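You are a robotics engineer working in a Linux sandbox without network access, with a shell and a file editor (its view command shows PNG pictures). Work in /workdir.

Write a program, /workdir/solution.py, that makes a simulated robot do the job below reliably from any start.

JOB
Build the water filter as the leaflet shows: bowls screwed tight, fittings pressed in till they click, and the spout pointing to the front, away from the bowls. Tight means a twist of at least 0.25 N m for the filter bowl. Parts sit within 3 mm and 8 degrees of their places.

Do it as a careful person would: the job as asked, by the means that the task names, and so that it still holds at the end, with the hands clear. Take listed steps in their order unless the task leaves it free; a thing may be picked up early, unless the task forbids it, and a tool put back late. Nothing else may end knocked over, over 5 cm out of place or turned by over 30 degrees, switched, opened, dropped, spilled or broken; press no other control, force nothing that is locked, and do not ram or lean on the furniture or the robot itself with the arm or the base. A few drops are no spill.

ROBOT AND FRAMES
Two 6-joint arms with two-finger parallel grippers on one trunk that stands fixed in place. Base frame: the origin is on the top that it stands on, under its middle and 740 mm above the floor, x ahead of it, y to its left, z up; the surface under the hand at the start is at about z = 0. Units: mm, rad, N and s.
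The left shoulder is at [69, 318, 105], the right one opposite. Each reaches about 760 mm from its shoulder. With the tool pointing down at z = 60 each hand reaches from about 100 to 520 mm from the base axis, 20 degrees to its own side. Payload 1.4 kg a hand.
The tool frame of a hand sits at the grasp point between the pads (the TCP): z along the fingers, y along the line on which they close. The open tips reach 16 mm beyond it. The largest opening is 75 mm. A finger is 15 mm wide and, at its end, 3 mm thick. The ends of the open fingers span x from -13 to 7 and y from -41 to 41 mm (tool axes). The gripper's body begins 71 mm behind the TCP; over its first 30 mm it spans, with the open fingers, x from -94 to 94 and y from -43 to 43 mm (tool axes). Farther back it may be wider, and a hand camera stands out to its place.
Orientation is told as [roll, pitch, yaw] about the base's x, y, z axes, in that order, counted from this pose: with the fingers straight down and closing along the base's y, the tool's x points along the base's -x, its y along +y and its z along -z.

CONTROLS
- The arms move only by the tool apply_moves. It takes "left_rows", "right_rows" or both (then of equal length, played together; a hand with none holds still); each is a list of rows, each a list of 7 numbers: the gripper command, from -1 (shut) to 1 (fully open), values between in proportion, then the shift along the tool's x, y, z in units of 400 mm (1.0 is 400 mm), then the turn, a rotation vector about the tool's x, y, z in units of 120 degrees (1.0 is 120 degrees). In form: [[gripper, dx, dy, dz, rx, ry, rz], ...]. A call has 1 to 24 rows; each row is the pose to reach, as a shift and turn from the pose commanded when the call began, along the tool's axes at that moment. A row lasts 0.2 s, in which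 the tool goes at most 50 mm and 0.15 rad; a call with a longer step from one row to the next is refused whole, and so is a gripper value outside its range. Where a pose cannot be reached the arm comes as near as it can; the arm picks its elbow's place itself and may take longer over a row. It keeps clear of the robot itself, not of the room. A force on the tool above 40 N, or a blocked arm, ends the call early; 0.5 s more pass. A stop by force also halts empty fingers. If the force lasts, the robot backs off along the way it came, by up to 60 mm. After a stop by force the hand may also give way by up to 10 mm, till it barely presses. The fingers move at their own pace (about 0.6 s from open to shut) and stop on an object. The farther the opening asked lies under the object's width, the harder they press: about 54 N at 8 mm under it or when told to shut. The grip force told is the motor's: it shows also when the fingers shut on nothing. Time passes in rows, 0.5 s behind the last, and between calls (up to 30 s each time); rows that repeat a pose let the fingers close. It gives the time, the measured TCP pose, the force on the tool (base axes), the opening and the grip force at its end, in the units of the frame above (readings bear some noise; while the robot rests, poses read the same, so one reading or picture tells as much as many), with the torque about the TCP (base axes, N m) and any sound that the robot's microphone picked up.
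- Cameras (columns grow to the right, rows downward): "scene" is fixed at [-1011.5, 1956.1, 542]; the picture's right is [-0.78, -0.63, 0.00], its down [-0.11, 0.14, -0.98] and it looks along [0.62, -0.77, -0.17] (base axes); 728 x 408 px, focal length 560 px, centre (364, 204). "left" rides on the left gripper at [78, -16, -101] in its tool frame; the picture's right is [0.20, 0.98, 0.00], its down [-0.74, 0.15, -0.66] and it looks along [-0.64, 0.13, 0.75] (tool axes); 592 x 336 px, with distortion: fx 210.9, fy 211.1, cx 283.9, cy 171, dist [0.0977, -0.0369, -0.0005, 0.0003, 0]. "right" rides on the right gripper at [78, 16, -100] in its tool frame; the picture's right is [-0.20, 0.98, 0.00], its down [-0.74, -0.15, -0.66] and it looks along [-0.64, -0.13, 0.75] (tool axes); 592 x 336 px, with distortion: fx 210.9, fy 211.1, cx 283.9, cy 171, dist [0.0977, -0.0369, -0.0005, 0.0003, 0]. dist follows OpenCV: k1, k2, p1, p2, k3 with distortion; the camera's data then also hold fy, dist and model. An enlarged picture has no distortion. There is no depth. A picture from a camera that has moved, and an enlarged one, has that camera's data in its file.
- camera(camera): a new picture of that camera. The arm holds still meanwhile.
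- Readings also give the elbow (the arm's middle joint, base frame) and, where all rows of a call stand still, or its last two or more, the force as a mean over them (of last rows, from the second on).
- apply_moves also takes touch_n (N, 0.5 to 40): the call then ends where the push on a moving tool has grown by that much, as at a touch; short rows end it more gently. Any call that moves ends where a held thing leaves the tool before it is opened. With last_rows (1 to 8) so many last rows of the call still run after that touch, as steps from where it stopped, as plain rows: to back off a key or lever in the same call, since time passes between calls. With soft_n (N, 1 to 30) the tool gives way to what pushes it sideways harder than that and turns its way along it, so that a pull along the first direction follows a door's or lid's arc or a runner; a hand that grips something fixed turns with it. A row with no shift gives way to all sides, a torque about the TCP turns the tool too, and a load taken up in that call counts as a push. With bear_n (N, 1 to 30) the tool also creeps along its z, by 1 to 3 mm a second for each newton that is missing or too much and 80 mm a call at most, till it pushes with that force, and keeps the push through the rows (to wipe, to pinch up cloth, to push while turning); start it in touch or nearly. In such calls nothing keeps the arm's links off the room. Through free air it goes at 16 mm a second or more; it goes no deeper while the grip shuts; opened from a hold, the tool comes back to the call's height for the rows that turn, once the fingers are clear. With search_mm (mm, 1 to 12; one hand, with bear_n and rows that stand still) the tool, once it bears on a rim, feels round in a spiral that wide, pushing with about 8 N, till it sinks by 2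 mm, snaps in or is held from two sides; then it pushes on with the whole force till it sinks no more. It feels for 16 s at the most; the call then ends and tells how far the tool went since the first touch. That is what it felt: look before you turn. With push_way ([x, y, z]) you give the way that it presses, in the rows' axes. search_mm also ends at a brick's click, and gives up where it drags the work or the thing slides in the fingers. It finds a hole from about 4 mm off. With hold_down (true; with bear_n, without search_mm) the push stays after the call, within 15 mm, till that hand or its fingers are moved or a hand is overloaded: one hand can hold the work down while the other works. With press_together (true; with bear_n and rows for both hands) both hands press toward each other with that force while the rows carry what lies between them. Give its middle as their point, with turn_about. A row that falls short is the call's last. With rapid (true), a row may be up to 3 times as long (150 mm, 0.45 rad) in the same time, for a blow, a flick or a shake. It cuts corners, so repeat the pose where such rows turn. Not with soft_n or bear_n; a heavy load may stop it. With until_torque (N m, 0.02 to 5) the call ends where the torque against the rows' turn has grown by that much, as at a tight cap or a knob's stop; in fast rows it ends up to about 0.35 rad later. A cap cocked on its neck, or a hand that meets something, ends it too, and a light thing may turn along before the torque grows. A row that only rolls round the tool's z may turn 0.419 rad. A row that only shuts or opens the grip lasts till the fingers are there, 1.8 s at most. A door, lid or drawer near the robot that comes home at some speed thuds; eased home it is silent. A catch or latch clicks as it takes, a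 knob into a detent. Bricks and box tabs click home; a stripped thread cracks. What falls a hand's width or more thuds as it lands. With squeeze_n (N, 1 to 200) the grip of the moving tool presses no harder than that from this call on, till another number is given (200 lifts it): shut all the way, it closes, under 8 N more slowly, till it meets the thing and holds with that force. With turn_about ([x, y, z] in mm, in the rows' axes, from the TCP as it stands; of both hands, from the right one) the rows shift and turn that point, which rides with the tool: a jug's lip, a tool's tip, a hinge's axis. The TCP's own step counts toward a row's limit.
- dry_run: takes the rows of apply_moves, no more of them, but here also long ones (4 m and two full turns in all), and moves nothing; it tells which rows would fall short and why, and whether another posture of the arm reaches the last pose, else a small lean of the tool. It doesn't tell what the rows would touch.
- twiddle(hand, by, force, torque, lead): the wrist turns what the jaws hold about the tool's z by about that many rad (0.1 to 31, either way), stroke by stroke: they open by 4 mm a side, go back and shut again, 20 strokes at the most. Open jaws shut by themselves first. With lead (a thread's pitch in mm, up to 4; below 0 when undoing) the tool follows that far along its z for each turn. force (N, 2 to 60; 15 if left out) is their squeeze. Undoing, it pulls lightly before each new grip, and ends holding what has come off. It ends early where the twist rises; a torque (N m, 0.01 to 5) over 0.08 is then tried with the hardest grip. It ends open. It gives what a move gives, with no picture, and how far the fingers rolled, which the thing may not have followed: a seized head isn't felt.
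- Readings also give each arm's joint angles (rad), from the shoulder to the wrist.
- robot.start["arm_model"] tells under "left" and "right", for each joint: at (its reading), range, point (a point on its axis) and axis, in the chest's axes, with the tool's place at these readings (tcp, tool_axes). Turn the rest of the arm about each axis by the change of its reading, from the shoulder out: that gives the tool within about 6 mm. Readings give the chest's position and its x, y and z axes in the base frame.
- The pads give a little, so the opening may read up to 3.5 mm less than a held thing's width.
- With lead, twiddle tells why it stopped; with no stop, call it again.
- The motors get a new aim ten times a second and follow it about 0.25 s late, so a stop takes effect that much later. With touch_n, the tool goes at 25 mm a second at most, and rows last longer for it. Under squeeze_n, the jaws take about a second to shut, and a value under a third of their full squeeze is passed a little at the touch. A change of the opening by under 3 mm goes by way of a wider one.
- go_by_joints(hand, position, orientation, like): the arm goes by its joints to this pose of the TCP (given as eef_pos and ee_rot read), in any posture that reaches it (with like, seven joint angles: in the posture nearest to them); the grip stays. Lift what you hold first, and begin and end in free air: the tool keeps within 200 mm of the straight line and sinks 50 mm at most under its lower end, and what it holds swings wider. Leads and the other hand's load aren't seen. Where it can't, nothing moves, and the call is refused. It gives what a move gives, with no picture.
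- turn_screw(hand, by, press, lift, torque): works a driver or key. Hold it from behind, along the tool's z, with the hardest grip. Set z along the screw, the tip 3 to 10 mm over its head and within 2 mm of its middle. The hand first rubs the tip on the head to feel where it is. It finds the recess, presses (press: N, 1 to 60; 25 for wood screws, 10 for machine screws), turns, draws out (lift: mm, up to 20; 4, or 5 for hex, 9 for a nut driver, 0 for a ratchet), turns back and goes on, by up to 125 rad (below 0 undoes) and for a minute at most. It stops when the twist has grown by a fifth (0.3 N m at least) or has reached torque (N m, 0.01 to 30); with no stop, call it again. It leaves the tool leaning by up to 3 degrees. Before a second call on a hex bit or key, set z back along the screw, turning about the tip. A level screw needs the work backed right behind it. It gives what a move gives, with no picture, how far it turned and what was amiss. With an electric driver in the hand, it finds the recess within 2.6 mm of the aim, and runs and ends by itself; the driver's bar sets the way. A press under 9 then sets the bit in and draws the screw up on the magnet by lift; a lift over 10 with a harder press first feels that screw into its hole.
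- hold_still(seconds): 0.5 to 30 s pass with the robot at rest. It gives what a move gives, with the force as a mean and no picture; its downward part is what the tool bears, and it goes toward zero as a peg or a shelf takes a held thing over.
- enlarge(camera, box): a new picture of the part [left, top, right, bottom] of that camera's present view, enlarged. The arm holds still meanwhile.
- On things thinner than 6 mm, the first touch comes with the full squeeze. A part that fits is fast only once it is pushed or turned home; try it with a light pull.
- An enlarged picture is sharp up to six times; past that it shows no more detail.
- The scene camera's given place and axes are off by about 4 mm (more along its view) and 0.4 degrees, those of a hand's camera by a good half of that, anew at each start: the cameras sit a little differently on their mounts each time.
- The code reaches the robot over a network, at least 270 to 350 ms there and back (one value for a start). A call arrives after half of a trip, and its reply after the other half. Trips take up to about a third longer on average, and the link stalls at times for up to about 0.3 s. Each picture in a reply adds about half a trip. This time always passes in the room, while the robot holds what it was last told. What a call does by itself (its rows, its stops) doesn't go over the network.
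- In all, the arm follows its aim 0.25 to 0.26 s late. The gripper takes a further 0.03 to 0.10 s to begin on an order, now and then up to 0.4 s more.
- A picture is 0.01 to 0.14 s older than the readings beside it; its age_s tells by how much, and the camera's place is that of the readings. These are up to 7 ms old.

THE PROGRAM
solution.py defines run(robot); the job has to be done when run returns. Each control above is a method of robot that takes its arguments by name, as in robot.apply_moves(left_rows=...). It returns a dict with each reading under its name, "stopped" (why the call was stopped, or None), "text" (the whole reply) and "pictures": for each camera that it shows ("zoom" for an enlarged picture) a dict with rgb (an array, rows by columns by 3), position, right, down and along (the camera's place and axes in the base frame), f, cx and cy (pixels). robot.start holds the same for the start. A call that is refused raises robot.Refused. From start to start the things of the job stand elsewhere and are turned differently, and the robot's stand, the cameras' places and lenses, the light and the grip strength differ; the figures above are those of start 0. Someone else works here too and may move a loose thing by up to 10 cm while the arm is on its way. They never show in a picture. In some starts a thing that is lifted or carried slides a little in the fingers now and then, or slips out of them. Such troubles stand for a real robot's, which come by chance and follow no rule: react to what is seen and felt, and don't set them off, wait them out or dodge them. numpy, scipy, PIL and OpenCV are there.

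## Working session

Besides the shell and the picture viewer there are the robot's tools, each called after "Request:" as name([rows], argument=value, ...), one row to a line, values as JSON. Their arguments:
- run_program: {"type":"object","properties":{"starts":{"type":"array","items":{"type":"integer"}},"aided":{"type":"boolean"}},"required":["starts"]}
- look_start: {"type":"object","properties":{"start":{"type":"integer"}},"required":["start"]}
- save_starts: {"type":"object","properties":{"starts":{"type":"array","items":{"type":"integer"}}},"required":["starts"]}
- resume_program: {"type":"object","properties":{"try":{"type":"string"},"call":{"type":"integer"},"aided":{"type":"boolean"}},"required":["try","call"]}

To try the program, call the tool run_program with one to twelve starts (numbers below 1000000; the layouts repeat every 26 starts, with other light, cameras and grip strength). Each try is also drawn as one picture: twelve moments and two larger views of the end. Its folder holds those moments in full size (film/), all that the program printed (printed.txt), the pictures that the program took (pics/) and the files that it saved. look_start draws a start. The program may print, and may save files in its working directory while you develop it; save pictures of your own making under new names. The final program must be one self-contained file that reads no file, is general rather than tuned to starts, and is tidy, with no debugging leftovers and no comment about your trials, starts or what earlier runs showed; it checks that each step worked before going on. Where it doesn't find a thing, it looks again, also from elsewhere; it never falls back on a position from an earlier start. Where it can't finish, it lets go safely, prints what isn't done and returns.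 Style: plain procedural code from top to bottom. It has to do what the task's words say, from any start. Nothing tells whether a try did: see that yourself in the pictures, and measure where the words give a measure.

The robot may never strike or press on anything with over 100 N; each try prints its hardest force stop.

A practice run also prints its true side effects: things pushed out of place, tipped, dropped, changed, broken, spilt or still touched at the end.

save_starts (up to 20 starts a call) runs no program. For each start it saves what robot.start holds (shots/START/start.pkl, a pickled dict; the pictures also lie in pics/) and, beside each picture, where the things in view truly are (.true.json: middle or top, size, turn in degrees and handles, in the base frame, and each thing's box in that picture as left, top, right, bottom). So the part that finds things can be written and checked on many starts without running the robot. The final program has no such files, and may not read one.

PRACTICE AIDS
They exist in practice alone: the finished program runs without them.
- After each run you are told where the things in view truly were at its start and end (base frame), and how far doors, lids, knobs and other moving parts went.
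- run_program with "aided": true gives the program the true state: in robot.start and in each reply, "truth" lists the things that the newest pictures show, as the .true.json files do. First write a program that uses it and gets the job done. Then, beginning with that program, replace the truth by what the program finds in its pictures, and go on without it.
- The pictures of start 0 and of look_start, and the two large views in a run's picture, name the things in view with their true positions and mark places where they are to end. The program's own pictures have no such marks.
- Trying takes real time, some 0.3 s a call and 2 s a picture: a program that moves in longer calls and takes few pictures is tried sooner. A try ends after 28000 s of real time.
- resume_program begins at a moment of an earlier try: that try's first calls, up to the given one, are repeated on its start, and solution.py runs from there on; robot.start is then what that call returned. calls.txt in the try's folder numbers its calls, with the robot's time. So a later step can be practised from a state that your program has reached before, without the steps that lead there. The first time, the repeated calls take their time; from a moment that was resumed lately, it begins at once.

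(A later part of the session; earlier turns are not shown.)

```bash
cd /workdir && cat src/f_see.py src/g_survey.py
```

```text
# ---------------------------------------------------------------- pictures

def camera_pose(picture):
    u, _, v = np.linalg.svd(np.stack([picture["right"], picture["down"], picture["along"]], 1))
    return pose(u @ v, picture["position"])


def lens(picture, squared):
    k = picture.get("dist", (0, 0))
    squared = np.minimum(squared, 3.2)
    return 1 + k[0] * squared + k[1] * squared ** 2


def to_pixels(view, points):
    """Points in the camera's frame to columns and rows."""
    flat = points[..., :2] / np.maximum(points[..., 2:], 1e-3)
    flat = flat * lens(view, (flat ** 2).sum(-1, keepdims=True))
    return flat * [view["f"], view.get("fy", view["f"])] + [view["cx"] - 0.5, view["cy"] - 0.5]


def to_rays(view, pixels):
    bent = (pixels - [view["cx"] - 0.5, view["cy"] - 0.5]) / [view["f"], view.get("fy", view["f"])]
    flat = bent
    for _ in range(10):
        flat = bent / lens(view, (flat ** 2).sum(-1, keepdims=True))
    return unit(np.concatenate([flat, np.ones_like(flat[..., :1])], -1))


def pick(image, pixels, outside=0):
    """The image's values at any array of pixel places."""
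    flat = np.clip(pixels.reshape(-1, 2), -9, 9999).astype(np.float32)
    padded = np.pad(flat, ((0, 512 - len(flat) % 512), (0, 0))).reshape(-1, 512, 2)
    values = cv2.remap(image, padded, None, cv2.INTER_LINEAR, borderValue=(outside,) * 4)
    return values.reshape(-1, *image.shape[2:])[:len(flat)].reshape(pixels.shape[:-1] + image.shape[2:])


def view_camera(view):
    """The true pose of the camera that took a picture, by the present calibration."""
    hand = view["hand"]
    return tool_at(hand, true_joints(ARMS[hand]["error"], view["read"])) @ camera_mount(hand)


def open_pixels(view, hand, opening, shape):
    """1 where the hand's own fingers and palm don't hide the room."""
    mask = np.ones(shape, np.float32)
    outline = np.array([(7, 3, 16), (-3, 3, 16), (7, 8, -10), (-27, 8, -10), (7, 23, -60), (-52, 16, -38)])
    finger = np.vstack([outline, outline * [1, 0, 1]]) + [0, opening / 2, 0]
    palm = np.array(list(itertools.product((-95, 7), (-62, 62), (-58, -72))))
    for points in (finger, finger * [1, -1, 1], palm):
        pixels = to_pixels(view, place(inv(camera_mount(hand)), points))
        cv2.fillConvexPoly(mask, cv2.convexHull(np.clip(pixels, -9999, 9999).astype(np.int32)), 0)
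    return cv2.erode(mask, np.ones((2 * int(view["f"] / 130) + 1,) * 2))


def take_view(hand, points=None):
    """A picture from a hand's camera; with points (base frame), one enlarged around them."""
    arm, robot = ARMS[hand], WORLD["robot"]
    if points is None:
        picture = robot.camera(camera=hand)["pictures"][hand]
    else:
        pixels = to_pixels(arm["lens"], place(inv(tool_now(hand) @ camera_mount(hand)), points))
        size = np.array(arm["lens"]["rgb"].shape[1::-1])
        low, high = np.clip(pixels.min(0) - 14, 0, size), np.clip(pixels.max(0) + 14, 0, size)
        half = size * np.clip(((high - low) / size).max(), 0.25, 1) / 2
        middle = np.clip((low + high) / 2, half, size - half)
        box = [int(round(value)) for value in np.r_[middle - half, middle + half]]
        picture = robot.enlarge(camera=hand, box=box)["pictures"]["zoom"]
    read = solve_joints(hand, camera_pose(picture) @ inv(arm["mount"]))
    view = dict(picture, hand=hand, opening=arm["width"],
                read=(arm["read"] if np.isnan(read).any() else read) + arm["play"])
    return prepare(view)


def prepare(view):
    """Adds to a picture its unhidden part, the tones in which edges are sought, and its balanced colours."""
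    rgb = cv2.GaussianBlur(view["rgb"].astype(np.float32), (0, 0), 0.7) + 2
    view["open"] = open_pixels(view, view["hand"], view["opening"], rgb.shape[:2])
    light = np.log(rgb + 23)
    grey = light.mean(2, keepdims=True)
    view["tone"] = 0.6 * grey + 1.2 * (light - grey)
    pale = (view["open"] > 0) & (rgb.min(2) > 0.72 * rgb.max(2)) & (rgb[..., 1] < 1.1 * rgb[..., ::2].max(2))
    view["balanced"] = rgb / (np.median(rgb[pale], 0) if pale.sum() > 500 else 140)
    return view


# ---------------------------------------------------------------- fitting outlines

def is_inside(body, points):
    r, z, outer, inner = np.hypot(points[..., 0], points[..., 1]), points[..., 2], body["outer"], body["inner"]
    inside = (z > outer[0, 1] + 0.2) & (z < outer[-1, 1] - 0.2) & (r < np.interp(z, outer[:, 1], outer[:, 0]) - 0.2)
    return inside & (r > np.interp(z, inner[:, 1], inner[:, 0]) + 0.2) if len(inner) else inside


def lathe_edges(body, eye, step):
    """Points and directions of a lathe's circles, and of its sides as seen from the eye."""
    points, directions = [np.zeros((0, 3))], [np.zeros((0, 3))]
    for r, z in body["circles"]:
        a = np.linspace(0, 2 * np.pi, int(np.clip(2 * np.pi * r / step, 8, 100)), endpoint=False)
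        points.append(np.stack([r * np.cos(a), r * np.sin(a), 0 * a + z], 1))
        directions.append(np.stack([-np.sin(a), np.cos(a), 0 * a], 1))
    for (r0, z0), (r1, z1) in zip(body["outer"], body["outer"][1:]):
        cosine = (r0 + (r1 - r0) / (z1 - z0) * (eye[2] - z0)) / np.hypot(eye[0], eye[1])
        if z1 - z0 >= 4 and abs(cosine) < 1:
            count = int(np.clip((z1 - z0) / step, 2, 60))
            for a in np.arctan2(eye[1], eye[0]) + np.array([1, -1]) * np.arccos(cosine):
                start, end = (np.array([r * np.cos(a), r * np.sin(a), z]) for r, z in ((r0, z0), (r1, z1)))
                points.append(start + (np.arange(count)[:, None] + 0.5) / count * (end - start))
                directions.append(np.tile(unit(end - start), (count, 1)))
    return np.vstack(points), np.vstack(directions)


def outline(shape, eye, focal):
    """The edges of a shape that it doesn't hide itself, about four pixels apart, in the shape's frame."""
    points, directions = [], []
    for body, at in shape:
        local = place(inv(at), eye)
        p, d = lathe_edges(body, local, max(1.0, 4 * np.linalg.norm(local) / focal))
        points.append(place(at, p))
        directions.append(d @ at[:3, :3].T)
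    points, directions = np.vstack(points), np.vstack(directions)
    rays = points[:, None] + unit(eye - points)[:, None] * np.r_[0.7, 1.5:15:1.5, 15:120:5][:, None]
    shown = np.ones(len(points), bool)
    for body, at in shape:
        shown &= ~is_inside(body, place(inv(at), rays)).any(1)
    return points[shown], directions[shown]


def in_sight(points, eye, obstacles):
    rays = points[:, None] + (eye - points)[:, None] * np.linspace(0.02, 0.9, 28)[:, None]
    shown = np.ones(len(points), bool)
    for obstacle in obstacles:
        shown &= distances(rays, obstacle).min(1) > 0
    return shown


def find_edges(view, pixels, normals, spread):
    """Along each normal, the offset of the best edge near the pixel, and how distinct it is (0 to 1)."""
    reach = int(2.5 * spread) + 3
    steps = np.arange(-reach, reach + 0.1, 0.5)
    lines = pixels[:, None] + normals[:, None] * steps[:, None]
    along = (normals[:, ::-1] * [1, -1])[:, None]
    tones = pick(view["tone"], np.clip(np.array([lines - along, lines, lines + along]), 0,
                                       np.array(view["tone"].shape[1::-1]) - 1)).mean(0)
    slope = np.linalg.norm(tones[:, 2:] - tones[:, :-2], axis=2)
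    inner, steps = slope[:, 1:-1], steps[2:-2]
    distinct = np.where((inner >= slope[:, :-2]) & (inner > slope[:, 2:]), inner ** 2 / (inner ** 2 + 0.04 ** 2), 0)
    best = (distinct * np.sqrt(inner) * np.exp(-0.5 * (steps / spread) ** 2)).argmax(1)
    a, b, c = (slope[np.arange(len(best)), best + k] for k in range(3))
    between = np.clip(0.25 * (a - c) / np.minimum(a - 2 * b + c, -1e-6), -0.25, 0.25)
    return steps[best] + between, distinct[np.arange(len(best)), best]


def fit(views, shape, guess, doubt, search=3.0, hiders=()):
    """Moves a shape from its guessed pose till its edges lie on the pictures' edges. The doubt is the guess's
    spread along and about its own axes, search the distance in mm over which an edge is sought.
    Gives the pose, the share of edges found, their number, and the weight of the measurement."""
    cameras = [view_camera(view) for view in views]
    six, prior, samples = np.zeros(6), np.diag(1 / np.square(doubt)), []
    for turn, share in enumerate((1, 0.8, 0.6, 0.45, 0.3, 0.15, 0, 0)):
        frame = guess @ from_six(six)
        if turn % 4 == 0:
            samples = []
            for view, camera in zip(views, cameras):
                points, directions = outline(shape, place(inv(frame), camera[:3, 3]), view["f"])
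                seen = pick(view["open"], to_pixels(view, place(inv(camera) @ frame, points))) > 0.99
                seen[seen] = in_sight(place(frame, points[seen]), camera[:3, 3], hiders)
                if seen.sum() >= 6:
                    samples.append((view, inv(camera), points[seen], directions[seen]))
            if not samples:
                return {"pose": guess, "score": 0.0, "count": 0, "weight": np.zeros((6, 6))}
        rows = []
        for view, to_camera, points, directions in samples:
            local = place(to_camera @ frame, points)
            pixels = to_pixels(view, local)
            normals = unit(to_pixels(view, place(to_camera @ frame, points + 0.1 * directions)) - pixels + 1e-9)
            normals = normals[:, ::-1] * [1, -1]
            scale = view["f"] / np.linalg.norm(local, axis=1).mean()
            least = max(1.0, 0.35 * scale)
            spread = least + share * max(search * scale - least, 0)
            offsets, distinct = find_edges(view, pixels, normals, spread)
            pulls = np.stack([((to_pixels(view, place(to_camera @ frame, points + 0.01 * e)) - pixels) * normals).sum(1)
                              for e in np.eye(3)], 1) / 0.01
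            rows.append(np.c_[np.c_[pulls, np.cross(points, pulls), offsets] / spread, distinct])
        slopes, offsets, distinct = (np.vstack(rows)[:, k] for k in (slice(6), 6, 7))
        change = np.zeros(6)
        for _ in range(4):
            weights = distinct / (1 + 4 * (offsets - slopes @ change) ** 2)
            weight = slopes.T @ (slopes * weights[:, None])
            change = np.linalg.solve(weight + prior, slopes.T @ (weights * offsets) - prior @ six)
        six = to_six(from_six(six) @ from_six(change))
    found = distinct * (np.abs(offsets - slopes @ change) < 0.8)
    return {"pose": guess @ from_six(six), "score": found.mean(), "count": len(found), "weight": weight}


# ---------------------------------------------------------------- colours

# Hue, its tolerance, and the least and greatest saturation.
TINTS = {"red": (0, 13, 0.45, 2), "orange": (24, 11, 0.52, 2), "blue": (217, 17, 0.42, 2),
         "wood": (22, 12, 0.3, 0.7), "yellow": (46, 10, 0.42, 2), "purple": (272, 25, 0.25, 2)}


def colour_map(balanced, colour):
    """How well each pixel has a colour (0 to 1), in a picture where the table's grey is 1."""
    hue, strength, value = cv2.split(cv2.cvtColor(balanced, cv2.COLOR_RGB2HSV))

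    def over(x, limit, soft):
        return np.clip((x - limit) / soft + 0.5, 0, 1)
    if colour == "black":
        return over(-value, -0.6, 0.15) * over(-strength, -0.35, 0.1)
    if colour == "white":
        return over(value, 1.1, 0.2) * over(-strength, -0.2, 0.1)
    if colour == "chrome":
        return over(value, 0.55, 0.2) * over(-strength, -0.35, 0.2)
    if colour == "grey":
        return over(value, 0.55, 0.2) * over(-strength, -0.15, 0.06)
    middle, width, least, most = TINTS[colour]
    return (over(-np.abs((hue - middle + 180) % 360 - 180), -width, 4) * over(strength, least, 0.1)
            * over(-strength, -most, 0.1) * (value > 0.15))


# ---------------------------------------------------------------- calibration on the base

def colour_spots(view, colour, height):
    """Where the small blobs of a colour would be if they were at this height."""
    mask = (colour_map(view["balanced"], colour) * view["open"] > 0.5).astype(np.uint8)
    _, _, stats, middles = cv2.connectedComponentsWithStats(mask)
    camera = view_camera(view)
    rays = to_rays(view, middles[1:]) @ camera[:3, :3].T
    far = (height - camera[2, 3]) / np.minimum(rays[:, 2], -1e-3)
    size = np.sqrt(stats[1:, 4]) * far / view["f"]
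    return (camera[:3, 3] + far[:, None] * rays)[(size > 11) & (size < 45) & (far < 700)]


def sight_base(view):
    """Finds the base in one picture from its orange, blue and red ports, wherever it stands."""
    spots = [colour_spots(view, colour, PORT_TOP - 5) for colour in ("orange", "blue", "red")]
    guesses, span = [], PORTS[2][0] - PORTS[0][0]
    for orange, blue, red in itertools.product(*spots):
        wrong = np.linalg.norm(orange + red - 2 * blue) + 0.5 * abs(np.linalg.norm(red - orange) - span)
        if wrong < 45:
            guesses.append((wrong, orange, blue, red))
    best, eye = None, view_camera(view)[:3, 3]
    for _, *found in sorted(guesses, key=lambda guess: guess[0])[:3]:
        orange, _, red = found = eye + (np.array(found) - eye) * span / np.linalg.norm(found[2] - found[0])
        guess = (pose(place=found.mean(0)) @ about(2, np.arctan2(*(red - orange)[1::-1]))
                 @ shift(-PORTS[1][0], -PORTS[1][1], 5 - PORT_TOP))
        for tilt in (0, -0.07, 0.07):
            line = shift(0, PORTS[1][1], PORT_TOP - 5)
            result = {"pose": guess @ line @ about(0, tilt) @ inv(line)}
            for reach in (6, 2):
                result = fit([view], assembly(), result["pose"], (15, 15, 15, 0.1, 0.1, 0.1), reach)
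            if result["count"] > 80 and result["score"] > (best["score"] if best else 0.55):
                best = result
            if best and best["score"] > 0.7:
                return best
    return best


def calibrate():
    """Finds the arms' errors and the base's place that best explain all sightings of the base. In the
    middle of an arm's range, with the tool pointing down, its readings of place are nearly true."""
    count, base = len(ERROR_SPREAD), WORLD["base"]
    x = np.r_[ARMS["left"]["error"], ARMS["right"]["error"], base[:2, 3], np.arctan2(base[1, 0], base[0, 0])]
    prior = np.diag(np.r_[ERROR_SPREAD, ERROR_SPREAD, 1e6, 1e6, 1e3] ** -2)
    terms = [(hand, None, None, np.eye(3) / 2.5 ** 2) for hand in SIDE]
    for view, seen, weight in WORLD["sightings"]:
        spread = inv(weight + 1e-6 * np.eye(6)) + np.diag(np.r_[[0.5] * 3, [0.1 * DEG] * 3] ** 2)
        terms.append((view["hand"], view, inv(seen), inv(spread)))

    def adopt(x):
        ARMS["left"]["error"], ARMS["right"]["error"] = x[:count], x[count:-3]
        WORLD["base"] = shift(x[-3], x[-2], 0) @ about(2, x[-1])

    def mismatch(x, hand, view, unseen):
        adopt(x)
        if view is None:
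            return (tool_at(hand, true_joints(ARMS[hand]["error"], HOME)) - links(hand, HOME)[-1])[:3, 3]
        return to_six(unseen @ inv(view_camera(view)) @ WORLD["base"])

    for turn in range(5):
        matrix, vector = prior.copy(), -prior @ x
        for *term, weight in terms:
            residual = mismatch(x, *term)
            first = 0 if term[0] == "left" else count
            slopes = np.zeros((len(residual), len(x)))
            for k in [*range(first, first + count), -3, -2, -1]:
                slopes[:, k] = (mismatch(x + 1e-5 * np.eye(len(x))[k], *term) - residual) / 1e-5
            weight = weight / (1 + (turn > 1) * residual @ weight @ residual / 20)
            matrix += slopes.T @ weight @ slopes
            vector -= slopes.T @ weight @ residual
        x = x + np.linalg.solve(matrix, vector)
    adopt(x)


def add_sighting(view):
    """Adds a picture to the calibration if the base shows in it, sharpened by an enlarged one."""
    result = sight_base(view)
    if result is None and sum(v["hand"] == view["hand"] for v, _, _ in WORLD["sightings"]) >= 3:
        result = fit([view], BASE, WORLD["base"], (5, 5, 5, 0.015, 0.015, 0.015), 5)
        result = result if result["score"] > 0.6 and result["count"] > 60 else None
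    if result is None:
        return
    marks = place(result["pose"], [(x + dx, y + dy, z) for x, y in PORTS + HEADS
                                   for dx, dy, z in ((-15, -15, DECK), (15, 15, DECK), (0, 0, PEG_TOP))])
    zoom = take_view(view["hand"], marks)
    sharper = fit([zoom], BASE, result["pose"], (5, 5, 5, 0.03, 0.03, 0.03), 2)
    if sharper["score"] > 0.5:
        view, result = zoom, sharper
    if WORLD["base"] is None:
        WORLD["base"] = result["pose"]
    WORLD["sightings"].append((view, inv(view_camera(view)) @ result["pose"], result["weight"]))
    calibrate()


# ---------------------------------------------------------------- looking round

TABLE = np.array(list(itertools.product(np.arange(30, 600, 40), np.arange(-290, 640, 40), [20.0])))


def look_outs(hand):
    """Postures, high above everything, from which the hand's camera looks down."""
    q = RANDOM.uniform([-1.7, -0.7, 0.6, 0.3, -0.9, -1.95], [1.7, 0.9, 2.0, 1.42, 0.9, 1.95], (30000, 6))
    tools = tool_at(hand, q)
    tips = place(tools, [(0, 40, 16), (0, -40, 16), (-94, 60, -52), (-94, -60, -52), (90, 0, -95)])
    lowest = tips[..., 2].min(1)
    keep = ((lowest > 180) & (lowest < 290) & (tips[..., 0].max(1) < 530) & (tips[..., 0].min(1) > 40)
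            & (tips[..., 1].max(1) < 680) & (tips[..., 1].min(1) > -380) & ((tools @ [-0.35, 0, 0.93, 0])[:, 2] < -0.6))
    q = q[keep][:1200]
    return q[clearance(hand, q, FULL_OPENING, robot_obstacles(hand) + thing_obstacles(), load_balls(hand)) > 30]


def sight_quality(hand, q, points):
    """For each posture and point, how well the camera would see it (0 to 1), and the direction of sight."""
    arm = ARMS[hand]
    cameras = tool_at(hand, q) @ camera_mount(hand)
    local = place(inv(cameras), points)
    shown = cv2.erode(open_pixels(arm["lens"], hand, arm["width"], arm["lens"]["rgb"].shape[:2]),
                      np.ones((25, 25)), borderValue=0)
    rays = unit(points - cameras[:, None, :3, 3])
    return (pick(shown, to_pixels(arm["lens"], local)) * np.clip(350 / np.linalg.norm(local, axis=-1), 0, 1) ** 2
            * np.clip(-rays[..., 2] / 0.8, 0, 1) ** 2), rays


def survey_arm(hand, seen):
    """Takes pictures till the arm is calibrated and has covered its side of the table."""
    pool, visited, views = look_outs(hand), [], []
    own = np.clip(1 + SIDE[hand] * (TABLE[:, 1] - 50) / 200, 0.05, 1)
    for turn in range(16):
        quality, _ = sight_quality(hand, pool, TABLE)
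        gain = quality @ (own * 0.4 ** seen)
        sightings = sum(view["hand"] == hand for view, _, _ in WORLD["sightings"])
        if sightings >= 6 and gain.max() < 6:
            break
        worth = gain / gain.max()
        if WORLD["base"] is None:
            worth = quality @ (0.4 ** seen * (np.abs(TABLE[:, 0] - 380) < 100) * (np.abs(TABLE[:, 1] - 200) < 260))
        elif sightings < 6:
            marks = place(WORLD["base"], [(*spot, PORT_TOP) for spot in PORTS + HEADS])
            sight = sight_quality(hand, pool, marks)[0]
            worth = (0.5 + worth) * np.sqrt(sight[:, :3].min(1) * sight.mean(1))
        if visited:
            worth = worth * np.clip(np.linalg.norm(pool[:, None] - visited, axis=-1).min(1), 0, 1.2)
        cost = np.abs(pool - joints_now(hand)).max(1)
        visited.append(pool[(worth / (1 + 0.1 * cost)).argmax()])
        travel(hand, visited[-1])
        views.append(take_view(hand))
        if WORLD["clutter"] is None:
            add_sighting(views[-1])
        seen += sight_quality(hand, joints_now(hand)[None], TABLE)[0][0]
    return views


def look_around(spot, radius, count):
    """Pictures of the surroundings of a spot on the table, from several sides."""
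    hand = "left" if spot[1] > 0 else "right"
    hand = hand if ARMS[hand]["held"] is None else other_hand(hand)
    park(other_hand(hand))
    points = np.array([(spot[0] + x, spot[1] + y, 20) for x in (-radius, 0, radius) for y in (-radius, 0, radius)])
    pool = look_outs(hand)
    quality, rays = sight_quality(hand, pool, points)
    views, wanted = [], np.ones_like(quality)
    for _ in range(count):
        best = (quality * wanted).sum(1).argmax()
        travel(hand, pool[best])
        views.append(take_view(hand, None if radius > 60 else np.vstack([points, points + [0, 0, 120]])))
        wanted *= 1 - np.sqrt(quality[best]) * (0.3 + 0.65 * np.exp(-((rays - rays[best]) ** 2).sum(-1) / 0.3 ** 2))
    return views
```

```bash
cd /workdir && cat src/h_find.py src/i_plan.py
```

```text
# ---------------------------------------------------------------- finding things
# The pictures are laid onto level planes. What really is at a plane's height comes out sharp there.

CELL = 2.0
LYING = about(1, np.pi / 2)
# The ways in which each kind can rest: its pose over the spot, and in how many headings to try it.
RESTS = {
    "knob": [(pose(), 1), (shift(0, 0, 33) @ DOWN, 1), (shift(-22, 0, 13) @ LYING, 24)],
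    "nipple": [(pose(), 1), (shift(0, 0, 46) @ DOWN, 1), (shift(-23, 0, 11.5) @ LYING @ about(1, 4 * DEG), 24)],
    "ring": [(shift(0, 0, z), 1) for z in (20, 8, 0)],
    "cartridge": [(pose(), 1), (shift(-42, 0, 18) @ LYING, 36)],
    "bowl": [(pose(), 1), (shift(0, 0, 107) @ DOWN, 1), (shift(-53, 0, 27.3) @ LYING, 36)],
    "spout": [(shift(0, 0, 7), 24)] + [(shift(-65, 0, 15) @ about(1, 94.5 * DEG) @ about(2, a), 48) for a in (0, np.pi)],
}


def chart(views, low, high):
    """An area of the table, with the pictures that show it."""
    xs, ys = (np.arange(a, b, CELL) for a, b in zip(low, high))
    return {"views": [(view, view_camera(view)) for view in views], "planes": {},
            "spots": np.stack(np.meshgrid(xs, ys, indexing="ij"), -1)}


def sights(area, points):
    """For each picture: where a grid of points lies in it, and how much it counts there."""
    for view, camera in area["views"]:
        local = place(inv(camera), points).astype(np.float32)
        far, pixels = np.linalg.norm(local, axis=-1), to_pixels(view, local)
        weight = (cv2.erode(pick(view["open"], pixels), np.ones((3, 3))) * (local[..., 2] > 30)
                  * np.clip(300 / far, 0, 1) ** 2 * np.clip((camera[2, 3] - points[..., 2]) / far, 0, 1) ** 3)
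        yield view, pixels, weight[..., None]


def vote(area, height, colour):
    """The share of the pictures that show a colour at each spot of a plane."""
    votes, total = 0, 0.03
    for view, pixels, weight in sights(area, np.insert(area["spots"], 2, height, axis=-1)):
        votes = votes + weight[..., 0] * pick(colour_map(view["balanced"], colour), pixels)
        total = total + weight[..., 0]
    return votes / total


def lay_out(area, points):
    """At a grid of points: the edges that the pictures agree on (as doubled angles), and their mean colour."""
    edges, colour, total = 0, 0, 0.03
    for view, pixels, weight in sights(area, points):
        tone = pick(view["tone"], pixels)
        dx, dy = cv2.Sobel(tone, -1, 0, 1) / 8, cv2.Sobel(tone, -1, 1, 0) / 8
        doubled = np.stack([(dx * dx - dy * dy).sum(2), 2 * (dx * dy).sum(2)], -1)
        edges = edges + weight * doubled / (np.linalg.norm(doubled, axis=-1, keepdims=True) + 0.06 ** 2)
        colour, total = colour + weight * pick(view["balanced"], pixels), total + weight
    return (edges / total).astype(np.float32), ((colour + 0.03) / total).astype(np.float32)


def level(area, height, what):
    """One layer of the plane at a height: a colour's map, or a component (0, 1) of the edges."""
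    height, planes = 6.5 * round(height / 6.5), area["planes"]
    if height not in planes:
        edges, colour = lay_out(area, np.insert(area["spots"], 2, height, axis=-1))
        planes[height] = {0: edges[..., 0].copy(), 1: edges[..., 1].copy(), "rgb": colour}
    if what not in planes[height]:
        planes[height][what] = colour_map(planes[height]["rgb"], what)
    return planes[height][what]


def gather(area, points, what, weights):
    """For each spot, the weighted mean of a layer at these points round it."""
    size = area["spots"].shape[:2]
    total = np.zeros(size, np.float32)
    for (x, y, z), weight in zip(points, weights):
        to, source = zip(*((slice(max(-k, 0), n - max(k, 0)), slice(max(k, 0), n + min(k, 0)))
                           for k, n in zip((round(x / CELL), round(y / CELL)), size)))
        total[to] += np.float32(weight / len(points)) * level(area, z, what)[source]
    return total


def thin_out(count, most):
    return np.unique(np.linspace(0, count - 1, most).astype(int))


def top_marks(shape):
    """Seen from above: points and directions of a shape's edges, and points on its surface."""
    points, directions = outline(shape, np.array([0.1, 0, 3000]), 4000)
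    keep = np.abs(directions[:, 2]) < 0.7
    keep = np.nonzero(keep)[0][thin_out(keep.sum(), 60)]
    axes = [np.arange(points[:, k].min(), points[:, k].max(), 1.5) for k in (0, 1)] + [np.arange(145, -1, -2.0)]
    grid = np.stack(np.meshgrid(*axes, indexing="ij"), -1)
    inside = np.any([is_inside(body, place(inv(at), grid)) for body, at in shape], 0)
    i, j = np.nonzero(ndimage.binary_erosion(inside.any(2), np.ones((2, 2))))
    surface = grid[i, j, inside[i, j].argmax(1)]
    return points[keep], directions[keep], surface[thin_out(len(surface), 24)]


def candidates(area, kind, colour, floor=0.0):
    """The best matches for a part, in every way that it can rest: (score, pose), best first."""
    found = []
    for rest, headings in RESTS[kind]:
        rest = shift(0, 0, floor) @ rest
        points, directions, surface = top_marks(moved(rest, SHAPES[kind]))
        lengthwise = np.abs(directions[:, 0]) > np.abs(directions[:, 1])
        best, best_turn = 0, 0
        for turn in np.arange(headings) * 2 * np.pi / headings:
            score = gather(area, place(about(2, turn), surface), colour, np.ones(len(surface)))
            for group in (lengthwise, ~lengthwise):
                turned = place(about(2, turn), points[group])
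                doubled = 2 * (np.arctan2(directions[group, 1], directions[group, 0]) + turn)
                agreement = gather(area, turned, 0, -np.cos(doubled)) + gather(area, turned, 1, -np.sin(doubled))
                score *= np.sqrt(np.maximum(agreement, 0))
            best, best_turn = np.maximum(best, score), np.where(score > best, turn, best_turn)
        for i, j in zip(*np.nonzero((best == ndimage.maximum_filter(best, 11)) & (best > 0.08))):
            found.append((best[i, j], shift(*area["spots"][i, j], 0) @ about(2, best_turn[i, j]) @ rest))
    return sorted(found, key=lambda match: -match[0])


def middle_of(kind, frame):
    return place(frame, np.mean([HULLS[kind][0][0], HULLS[kind][-1][1]], 0))


def upended(kind, frame):
    return frame @ shift(0, 0, HULLS[kind][-1][1][2]) @ DOWN


def fit_part(views, kind, frame, doubt, search=3.0, hiders=()):
    """As fit, with the doubt along and about the room's axes, round the part's middle."""
    middle = pose(place=middle_of(kind, frame))
    result = fit(views, moved(inv(middle) @ frame, SHAPES[kind]), middle, doubt, search, hiders)
    return dict(result, pose=result["pose"] @ inv(middle) @ frame)


def best_fit(views, kind, guesses, doubt, search, hiders=()):
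    """Fits a part from one guess after another, till one fits well. Gives the best result."""
    best = None
    for frame in guesses:
        for reach in (search, 1.4):
            result = fit_part(views, kind, frame, doubt, reach, hiders)
            frame = result["pose"]
        if best is None or result["score"] > best["score"] + 0.04:
            best = result
        if best["score"] > 0.62:
            break
    return best


def best_views(area, point, count=5):
    worth = []
    for view, camera in area["views"]:
        local = place(inv(camera), point + 15 * np.vstack([np.eye(3), -np.eye(3)]))
        worth.append(pick(view["open"], to_pixels(view, local)).mean() * view["f"] / np.linalg.norm(local[0]))
    return [area["views"][k][0] for k in np.argsort(worth)[::-1][:count] if worth[k] > 0.3 * max(worth)]


def is_free(kind, frame, others, slack):
    """Whether a part at this pose would leave the other things their room."""
    balls = part_balls(kind, frame)
    return all((distances(balls[:, :3], obstacle) - balls[:, 3]).min() > -slack for obstacle in others)


def solid_things(skip=None):
    """The base and what is on it, the loose parts, and the robot's feet."""
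    return feet_obstacles() + base_obstacles() + [piece for part in WORLD["loose"] if part is not skip
                                                  for piece in part_rods(part["kind"], part["pose"])]


def best_match(area, kind, matches):
    """Of the matches that stand free, the one whose outline fits best: (worth, pose). A match counts less
    where a close look has failed before."""
    best, things = (0.0, None), solid_things()
    rings = [rod(part["pose"][:3, 3] - [0, 0, 30], part["pose"][:3, 3] + [0, 0, 10], 34)
             for part in WORLD["loose"] if part["kind"] == "ring"]
    free = (match for match in matches if is_free(kind, match[1], things + rings, 5))
    for score, frame in itertools.islice(free, 10):
        middle = middle_of(kind, frame)
        score *= 0.6 ** sum(np.linalg.norm(middle - spot) < 15 for spot in WORLD["doubted"])
        if score > 1.4 * best[0]:
            views = best_views(area, middle, 4)
            frame = fit_part(views, kind, frame, (4, 4, 2, 0.02, 0.02, 0.15))["pose"]
            singly = [fit_part([view], kind, frame, (3, 3, 1, 0.01, 0.01, 0.02), 2.5, things) for view in views]
            share = sum(one["score"] * one["count"] for one in singly) / (sum(one["count"] for one in singly) + 20)
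            best = max(best, (score * share ** 1.5 * (1 if frame[2, 2] > 0.9 else 0.9), frame), key=lambda match: match[0])
    return best


def find_racks(area):
    """Wooden boards and the pegs that stand in them, as blocks. The rings' board is left to ring_stand."""
    blocks, away = [], np.ones(area["spots"].shape[:2], bool)
    for part in WORLD["loose"]:
        if part["kind"] == "ring":
            away &= np.linalg.norm(area["spots"] - part["pose"][:2, 3], axis=-1) > 58
    for colour, heights, top, share, least in (("wood", (13,), 19, 0.55, 400), ("yellow", (26, 59), 96, 0.3, 8),
                                               ("purple", (33, 85), 117, 0.25, 8)):
        mask = away & (np.min([vote(area, height, colour) for height in heights], 0) > share)
        count, labels = cv2.connectedComponents(ndimage.binary_opening(mask, np.ones((3, 3))).astype(np.uint8))
        for spots in (area["spots"][labels == k] for k in range(1, count)):
            if len(spots) >= least:
                (x, y), size, angle = cv2.minAreaRect(spots.astype(np.float32))
                half = (max(size[0] / 2, 9), max(size[1] / 2, 9), top)
                blocks.append(block(shift(x, y, 0) @ about(2, angle * DEG), half))
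    return [fixture for fixture in blocks if fixture[1][2] < 20
            or all(is_free(part["kind"], part["pose"], [fixture], 8) for part in WORLD["loose"])]


def ring_stand(area, ring):
    """A ring waits on a bar across a board. The bar's edges show through it and tell its direction."""
    grid = np.stack(np.meshgrid(np.arange(-14, 15, 1.5), np.arange(-14, 15, 1.5), 4, indexing="ij"), -1)[:, :, 0]
    doubled = lay_out(area, grid + ring[:3, 3])[0].mean((0, 1))
    frame = shift(*ring[:2, 3], 0) @ about(2, np.arctan2(-doubled[1], -doubled[0]) / 2)
    return [block(frame, (34, 8, 21)), block(frame, (34, 45, 9))] if 13 < ring[2, 3] < 27 else []


def find_leaflets(area):
    """The leaflets lean back on their stands: their print comes out sharp on the right sloping plane."""
    slope, width, feet = about(1, 30 * DEG), 430, np.arange(450, 640, 8)
    up, across = np.meshgrid(np.arange(10, 170, 3.0), np.arange(-750, 750, 3.0), indexing="ij")
    sheet = place(slope, np.stack([0 * up, across, up], -1))
    sharp = np.array([(lay_out(area, sheet + [x, 0, 0])[0] ** 2).sum(-1).mean(0) for x in feet])
    sharp = ndimage.uniform_filter1d(sharp, width // 3, axis=1, mode="constant")
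    blocks, least = [], 0.3 * sharp.max()
    while sharp.max() > least:
        i, j = np.unravel_index(sharp.argmax(), sharp.shape)
        stands = [block(shift(x, across[0, j], 0) @ slope @ shift(60, 0, 155), (62, width / 2 + 5, 165)) for x in feet[i:]]
        blocks += [stand for stand in stands
                   if all(is_free(part["kind"], part["pose"], [stand], 3) for part in WORLD["loose"])][:1]
        sharp[:, np.abs(across[0] - across[0, j]) < width + 40] = 0
    return blocks


def find_clutter(area):
    """The spots of the table that show something other than a part, or that weren't seen."""
    edges = np.hypot(level(area, 6, 0), level(area, 6, 1))
    busy = ndimage.binary_opening((edges > 0.35) | (vote(area, 0, "grey") < 0.3), np.ones((2, 2)))
    spots = np.insert(area["spots"][busy], 2, 5, axis=-1)
    for part in WORLD["loose"]:
        for piece in part_rods(part["kind"], part["pose"]):
            spots = spots[distances(spots, piece) > 25]
    return spots[::5, :2]


def missing_parts():
    """Kind and colour of each part that is still to be fitted and whose place isn't known, large ones first."""
    wanted = [step[1:3] for step in STEPS[len(WORLD["fitted"]):]]
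    for part in WORLD["loose"] + [arm["held"] for arm in ARMS.values() if arm["held"]]:
        wanted.remove((part["kind"], part["colour"]))
    return sorted(wanted, key=lambda want: ("bowl", "cartridge", "ring", "knob", "nipple", "spout").index(want[0]))


def find_parts(area, least, on_deck=False):
    """Enters the missing parts that an area shows, on the table and, if asked, on the base's deck."""
    matches = {}
    for kind, colour in missing_parts():
        if (kind, colour) not in matches:
            found = candidates(area, kind, colour)
            for match in candidates(area, kind, colour, DECK) if on_deck else ():
                if (np.abs(place(inv(WORLD["base"]), middle_of(kind, match[1]))[:2]) < (155, 60)).all():
                    found.append(match)
            matches[kind, colour] = sorted(found, key=lambda match: -match[0])
        worth, frame = best_match(area, kind, matches[kind, colour])
        if worth > least:
            WORLD["loose"].append({"kind": kind, "colour": colour, "pose": frame, "worth": worth})
            WORLD["fixtures"] += ring_stand(area, frame) if kind == "ring" else []


def take_stock(views):
    """Enters every missing part that pictures of the whole table show; the first time, the fixtures too."""
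    area, first = chart(views, (-40, -340), (660, 700)), WORLD["clutter"] is None
    if first:
        WORLD["fixtures"] = []
    find_parts(area, 0.04, not first)
    if first:
        WORLD["fixtures"] += find_racks(area) + find_leaflets(area)
        WORLD["clutter"] = find_clutter(area)


# ---------------------------------------------------------------- choosing grasps
# The fingers close square to a part's axis. A grasp is a grip, a lean about the closing line and a
# spin about the part's axis.

# Height of the pinch on the axis, the pinch's x and z in the tool's frame, and how good that grip is.
GRIPS = {"knob": [(23, 0, 5, 1), (24, 1, 9, 0.8)],
         "nipple": [(34, 0, 7, 1), (33, 1, 10.5, 0.8)],
         "ring": [(2.2, 2, 11, 1), (2.2, 2, 13.5, 0.6)],
         "cartridge": [(66, -1, 0, 1), (72, 0, 4, 0.8), (45, 0, 3, 0.7)],
         "bowl": [(76, -1, 0, 1), (90, -1, 0, 0.8), (55, 0, 0, 0.7)],
         "spout": [(95, -1, 2, 1), (78, 0, 5, 0.9), (78, 1, 9.5, 0.7), (60, 1, 8.5, 0.8)]}
WIDTH = {"knob": 26, "nipple": 16, "ring": 55, "cartridge": 36, "bowl": 54, "spout": 12}
BEST_LEAN = {"knob": 20, "nipple": 20, "ring": 20, "cartridge": 20, "bowl": 35, "spout": 20}
# How far over its seat a part hangs clear.
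RISE = {"knob": 20, "nipple": 20, "ring": 46, "cartridge": 28, "bowl": 106, "spout": 20}
# How far over its seat a part meets the opening.
ENTRY = {"knob": 12, "nipple": 12, "ring": 18, "cartridge": 19.8, "bowl": 13.5, "spout": 12}
RING_DROP = 6
# The radius of table that a part needs to be laid down.
FOOTPRINT = {"knob": 30, "nipple": 30, "ring": 35, "cartridge": 45, "bowl": 50, "spout": 75}
STEADY_RESTS = {kind: [RESTS[kind][k] for k in rests] for kind, rests in {
    "knob": [2], "nipple": [2], "ring": [2], "cartridge": [0, 1], "bowl": [0, 2], "spout": [1, 2]}.items()}
LEANS = np.arange(-175, 181, 7.5) * DEG
SPINS = np.arange(0, 360, 10) * DEG
BACK_OFF = 65
GAP = 17


def grasps(kind):
    """Tool poses in the part's frame, by grip, lean and spin."""
    return np.array([about(2, SPINS) @ (shift(0, 0, height) @ about(1, -LEANS) @ DOWN @ shift(-x, 0, -z))[:, None]
                     for height, x, z, _ in GRIPS[kind]])


def rate(hand, kind, tools, rise, obstacles):
    """How well (0 to 1) the open hand can come to each tool pose, and rise from it."""
    flat = tools.reshape(-1, 4, 4)
    worth = np.zeros(len(flat))
    down = np.nonzero(flat[:, 2, 2] < -0.2)[0]
    path = ([flat[down] @ shift(0, 0, -BACK_OFF * share) for share in (0, 0.25, 0.6, 1)]
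            + [shift(0, 0, rise * share) @ flat[down] for share in (0.5, 1)])
    q = joints_for(hand, np.array(path))
    room = joint_room(hand, q).min(0)
    good = np.nonzero((room > 0.04) & (np.abs(q - q[0]).max((0, 2)) < 0.9))[0]
    least = np.full(len(good), 16.0)
    for waypoint in q:
        if len(good):
            least = np.minimum(least, clearance(hand, waypoint[good], WIDTH[kind] + GAP, obstacles, limit=16))
            good, least = good[least > 2], least[least > 2]
    worth[down[good]] = np.sqrt(np.clip(room[good] / 0.3, 0, 1) * (least - 2) / 14)
    return worth.reshape(tools.shape[:-2])


def station_obstacles(part, frame):
    """What the hand has to avoid while it takes or leaves a part at a pose."""
    return thing_obstacles(part, 7) + feet_obstacles() + part_rods(part["kind"], frame, 5)


def station_worth(hand, part, frame, rise):
    return rate(hand, part["kind"], frame @ grasps(part["kind"]), rise, station_obstacles(part, frame))


def seat_worth(hand, part, seat):
    """The worth of each grasp at the seat. A ring is let go a little above it; a bowl needs room to turn."""
    kind = part["kind"]
    worth = station_worth(hand, part, WORLD["base"] @ seat @ shift(0, 0, RING_DROP * (kind == "ring")), RISE[kind])
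    strokes = (5, 8, 11, 14) if kind == "bowl" else (1, 3)
    return np.mean([ndimage.minimum_filter1d(worth, size, mode="wrap") for size in strokes], 0)


def join(kind, at_start, at_end, to_seat):
    """The worth of each grasp for a move from one station to another."""
    at_end = at_end if kind == "spout" else at_end.max(2, keepdims=True)
    lean = np.exp(-0.5 * ((LEANS / DEG - BEST_LEAN[kind]) / 45) ** 2) if to_seat else np.ones(len(LEANS))
    return at_start * at_end * lean[:, None] * np.array([grip[3] for grip in GRIPS[kind]])[:, None, None]


def best_plan(part, hand, worth, station=None):
    """A plan: the part, the hand, the best of the grasps, and where to lay the part down if not at its seat."""
    worth = worth * RANDOM.lognormal(0, WORLD["variety"], worth.shape)
    return {"worth": worth.max(), "part": part, "hand": hand, "station": station,
            "grasp": grasps(part["kind"])[np.unravel_index(worth.argmax(), worth.shape)]}


def best_of(plans):
    return max(plans, key=lambda plan: plan["worth"], default={"worth": 0.0})


def direct_plan(part, at_seat):
    """The best way to take a part straight to its seat. Both ends of a lying cartridge are alike."""
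    plans = []
    for _ in range(2 if part["kind"] == "cartridge" and abs(part["pose"][2, 2]) < 0.5 else 1):
        if plans:
            part["pose"] = upended(part["kind"], part["pose"])
        plans += [dict(best_plan(part, hand, join(part["kind"], station_worth(hand, part, part["pose"], 25),
                                                  at_seat[hand], True)), pose=part["pose"]) for hand in SIDE]
    part["pose"] = best_of(plans)["pose"]
    return best_of(plans)


def free_stations(part):
    """Poses in which a part can be laid down on the bare table, away from everything and in easy reach."""
    spots = np.array(list(itertools.product(np.arange(120, 481, 15), np.arange(-300, 601, 15), [25.0])))
    room = np.min([distances(spots, thing) for thing in thing_obstacles(part)[1:] + feet_obstacles()], 0)
    room = np.minimum(room, KDTree(WORLD["clutter"]).query(spots[:, :2])[0])
    reach = np.hypot(spots[:, 0] - 60, np.abs(spots[:, 1]) - 300)
    worth = np.minimum(room, 120) - 0.2 * np.abs(reach - 320) - 1000 * (room < FOOTPRINT[part["kind"]] + 10)
    stations = []
    for _ in range(4):
        best = worth.argmax()
        for rest, headings in STEADY_RESTS[part["kind"]] if worth[best] > -500 else ():
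            stations += [shift(*spots[best, :2], 0) @ about(2, turn * DEG) @ rest
                         for turn in range(0, 360, 30 if headings > 1 else 360)]
        worth[np.linalg.norm(spots - spots[best], axis=1) < 130] = -1000
    return stations


def port_stations(seat):
    """The spout can wait in its port, not yet pressed in, with any heading that clears the bowls."""
    frames = WORLD["base"] @ seat @ about(2, np.arange(15, 360, 15) * DEG)
    return [frame for frame in frames if is_free("spout", frame @ shift(0, 0, 2), base_obstacles()[len(PORTS) + 1:], -8)]


def detour_plan(part, at_seat, stations):
    """The best way to put a part down so that it can be taken to its seat from there."""
    kind, best = part["kind"], {"worth": 0.0}
    at_start = {hand: station_worth(hand, part, part["pose"], 25) for hand in SIDE}
    for station in stations if any(worth.any() for worth in at_start.values()) else ():
        there = {hand: station_worth(hand, part, station, 25) for hand in SIDE}
        onward = max(join(kind, there[hand], at_seat[hand], True).max() for hand in SIDE)
        for hand in SIDE:
            worth = join(kind, at_start[hand], there[hand], False)
            best = best_of([best, best_plan(part, hand, worth * onward / (worth + onward + 1e-9), station)])
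    return best


def plan_step(kind, colour, seat):
    """The next move for a step: a part straight to its seat, else by a detour, else a neighbour out of the way."""
    parts = [part for part in WORLD["loose"] if (part["kind"], part["colour"]) == (kind, colour)]
    if not parts:
        raise Trouble(f"no {colour} {kind} was found")
    parts = [part for part in parts if is_started(part["pose"], kind, seat)] or parts
    at_seat = {hand: seat_worth(hand, parts[0], seat) for hand in SIDE}
    plan = best_of(direct_plan(part, at_seat) for part in parts)
    if plan["worth"] < 0.12:
        plan = best_of([plan] + [detour_plan(part, at_seat, free_stations(part)) for part in parts if kind != "spout"])
    if plan["worth"] < 0.12 and kind == "spout":
        plan = best_of([plan, detour_plan(parts[0], at_seat, port_stations(seat))])
    if plan["worth"] < 0.03:
        def gap(other):
            return np.linalg.norm(middle_of(kind, parts[0]["pose"]) - middle_of(other["kind"], other["pose"]))
        for other in sorted((other for other in WORLD["loose"] if 0 < gap(other) < 150), key=gap):
            aside = detour_plan(other, dict.fromkeys(SIDE, np.ones(grasps(other["kind"]).shape[:3])), free_stations(other))
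            if aside["worth"] > 0.05:
                return aside
    if plan["worth"] == 0:
        raise Trouble(f"there is no way to take the {kind}")
    return plan


def is_started(frame, kind, seat):
    """Whether a part at this pose has entered its seat."""
    local = inv(WORLD["base"] @ seat) @ frame
    return (np.hypot(*local[:2, 3]) < 7 and local[2, 3] < ENTRY[kind] - 1 and local[2, 2] > 0.95
            and (kind != "spout" or abs(spin_of(local)) < 40 * DEG))
```

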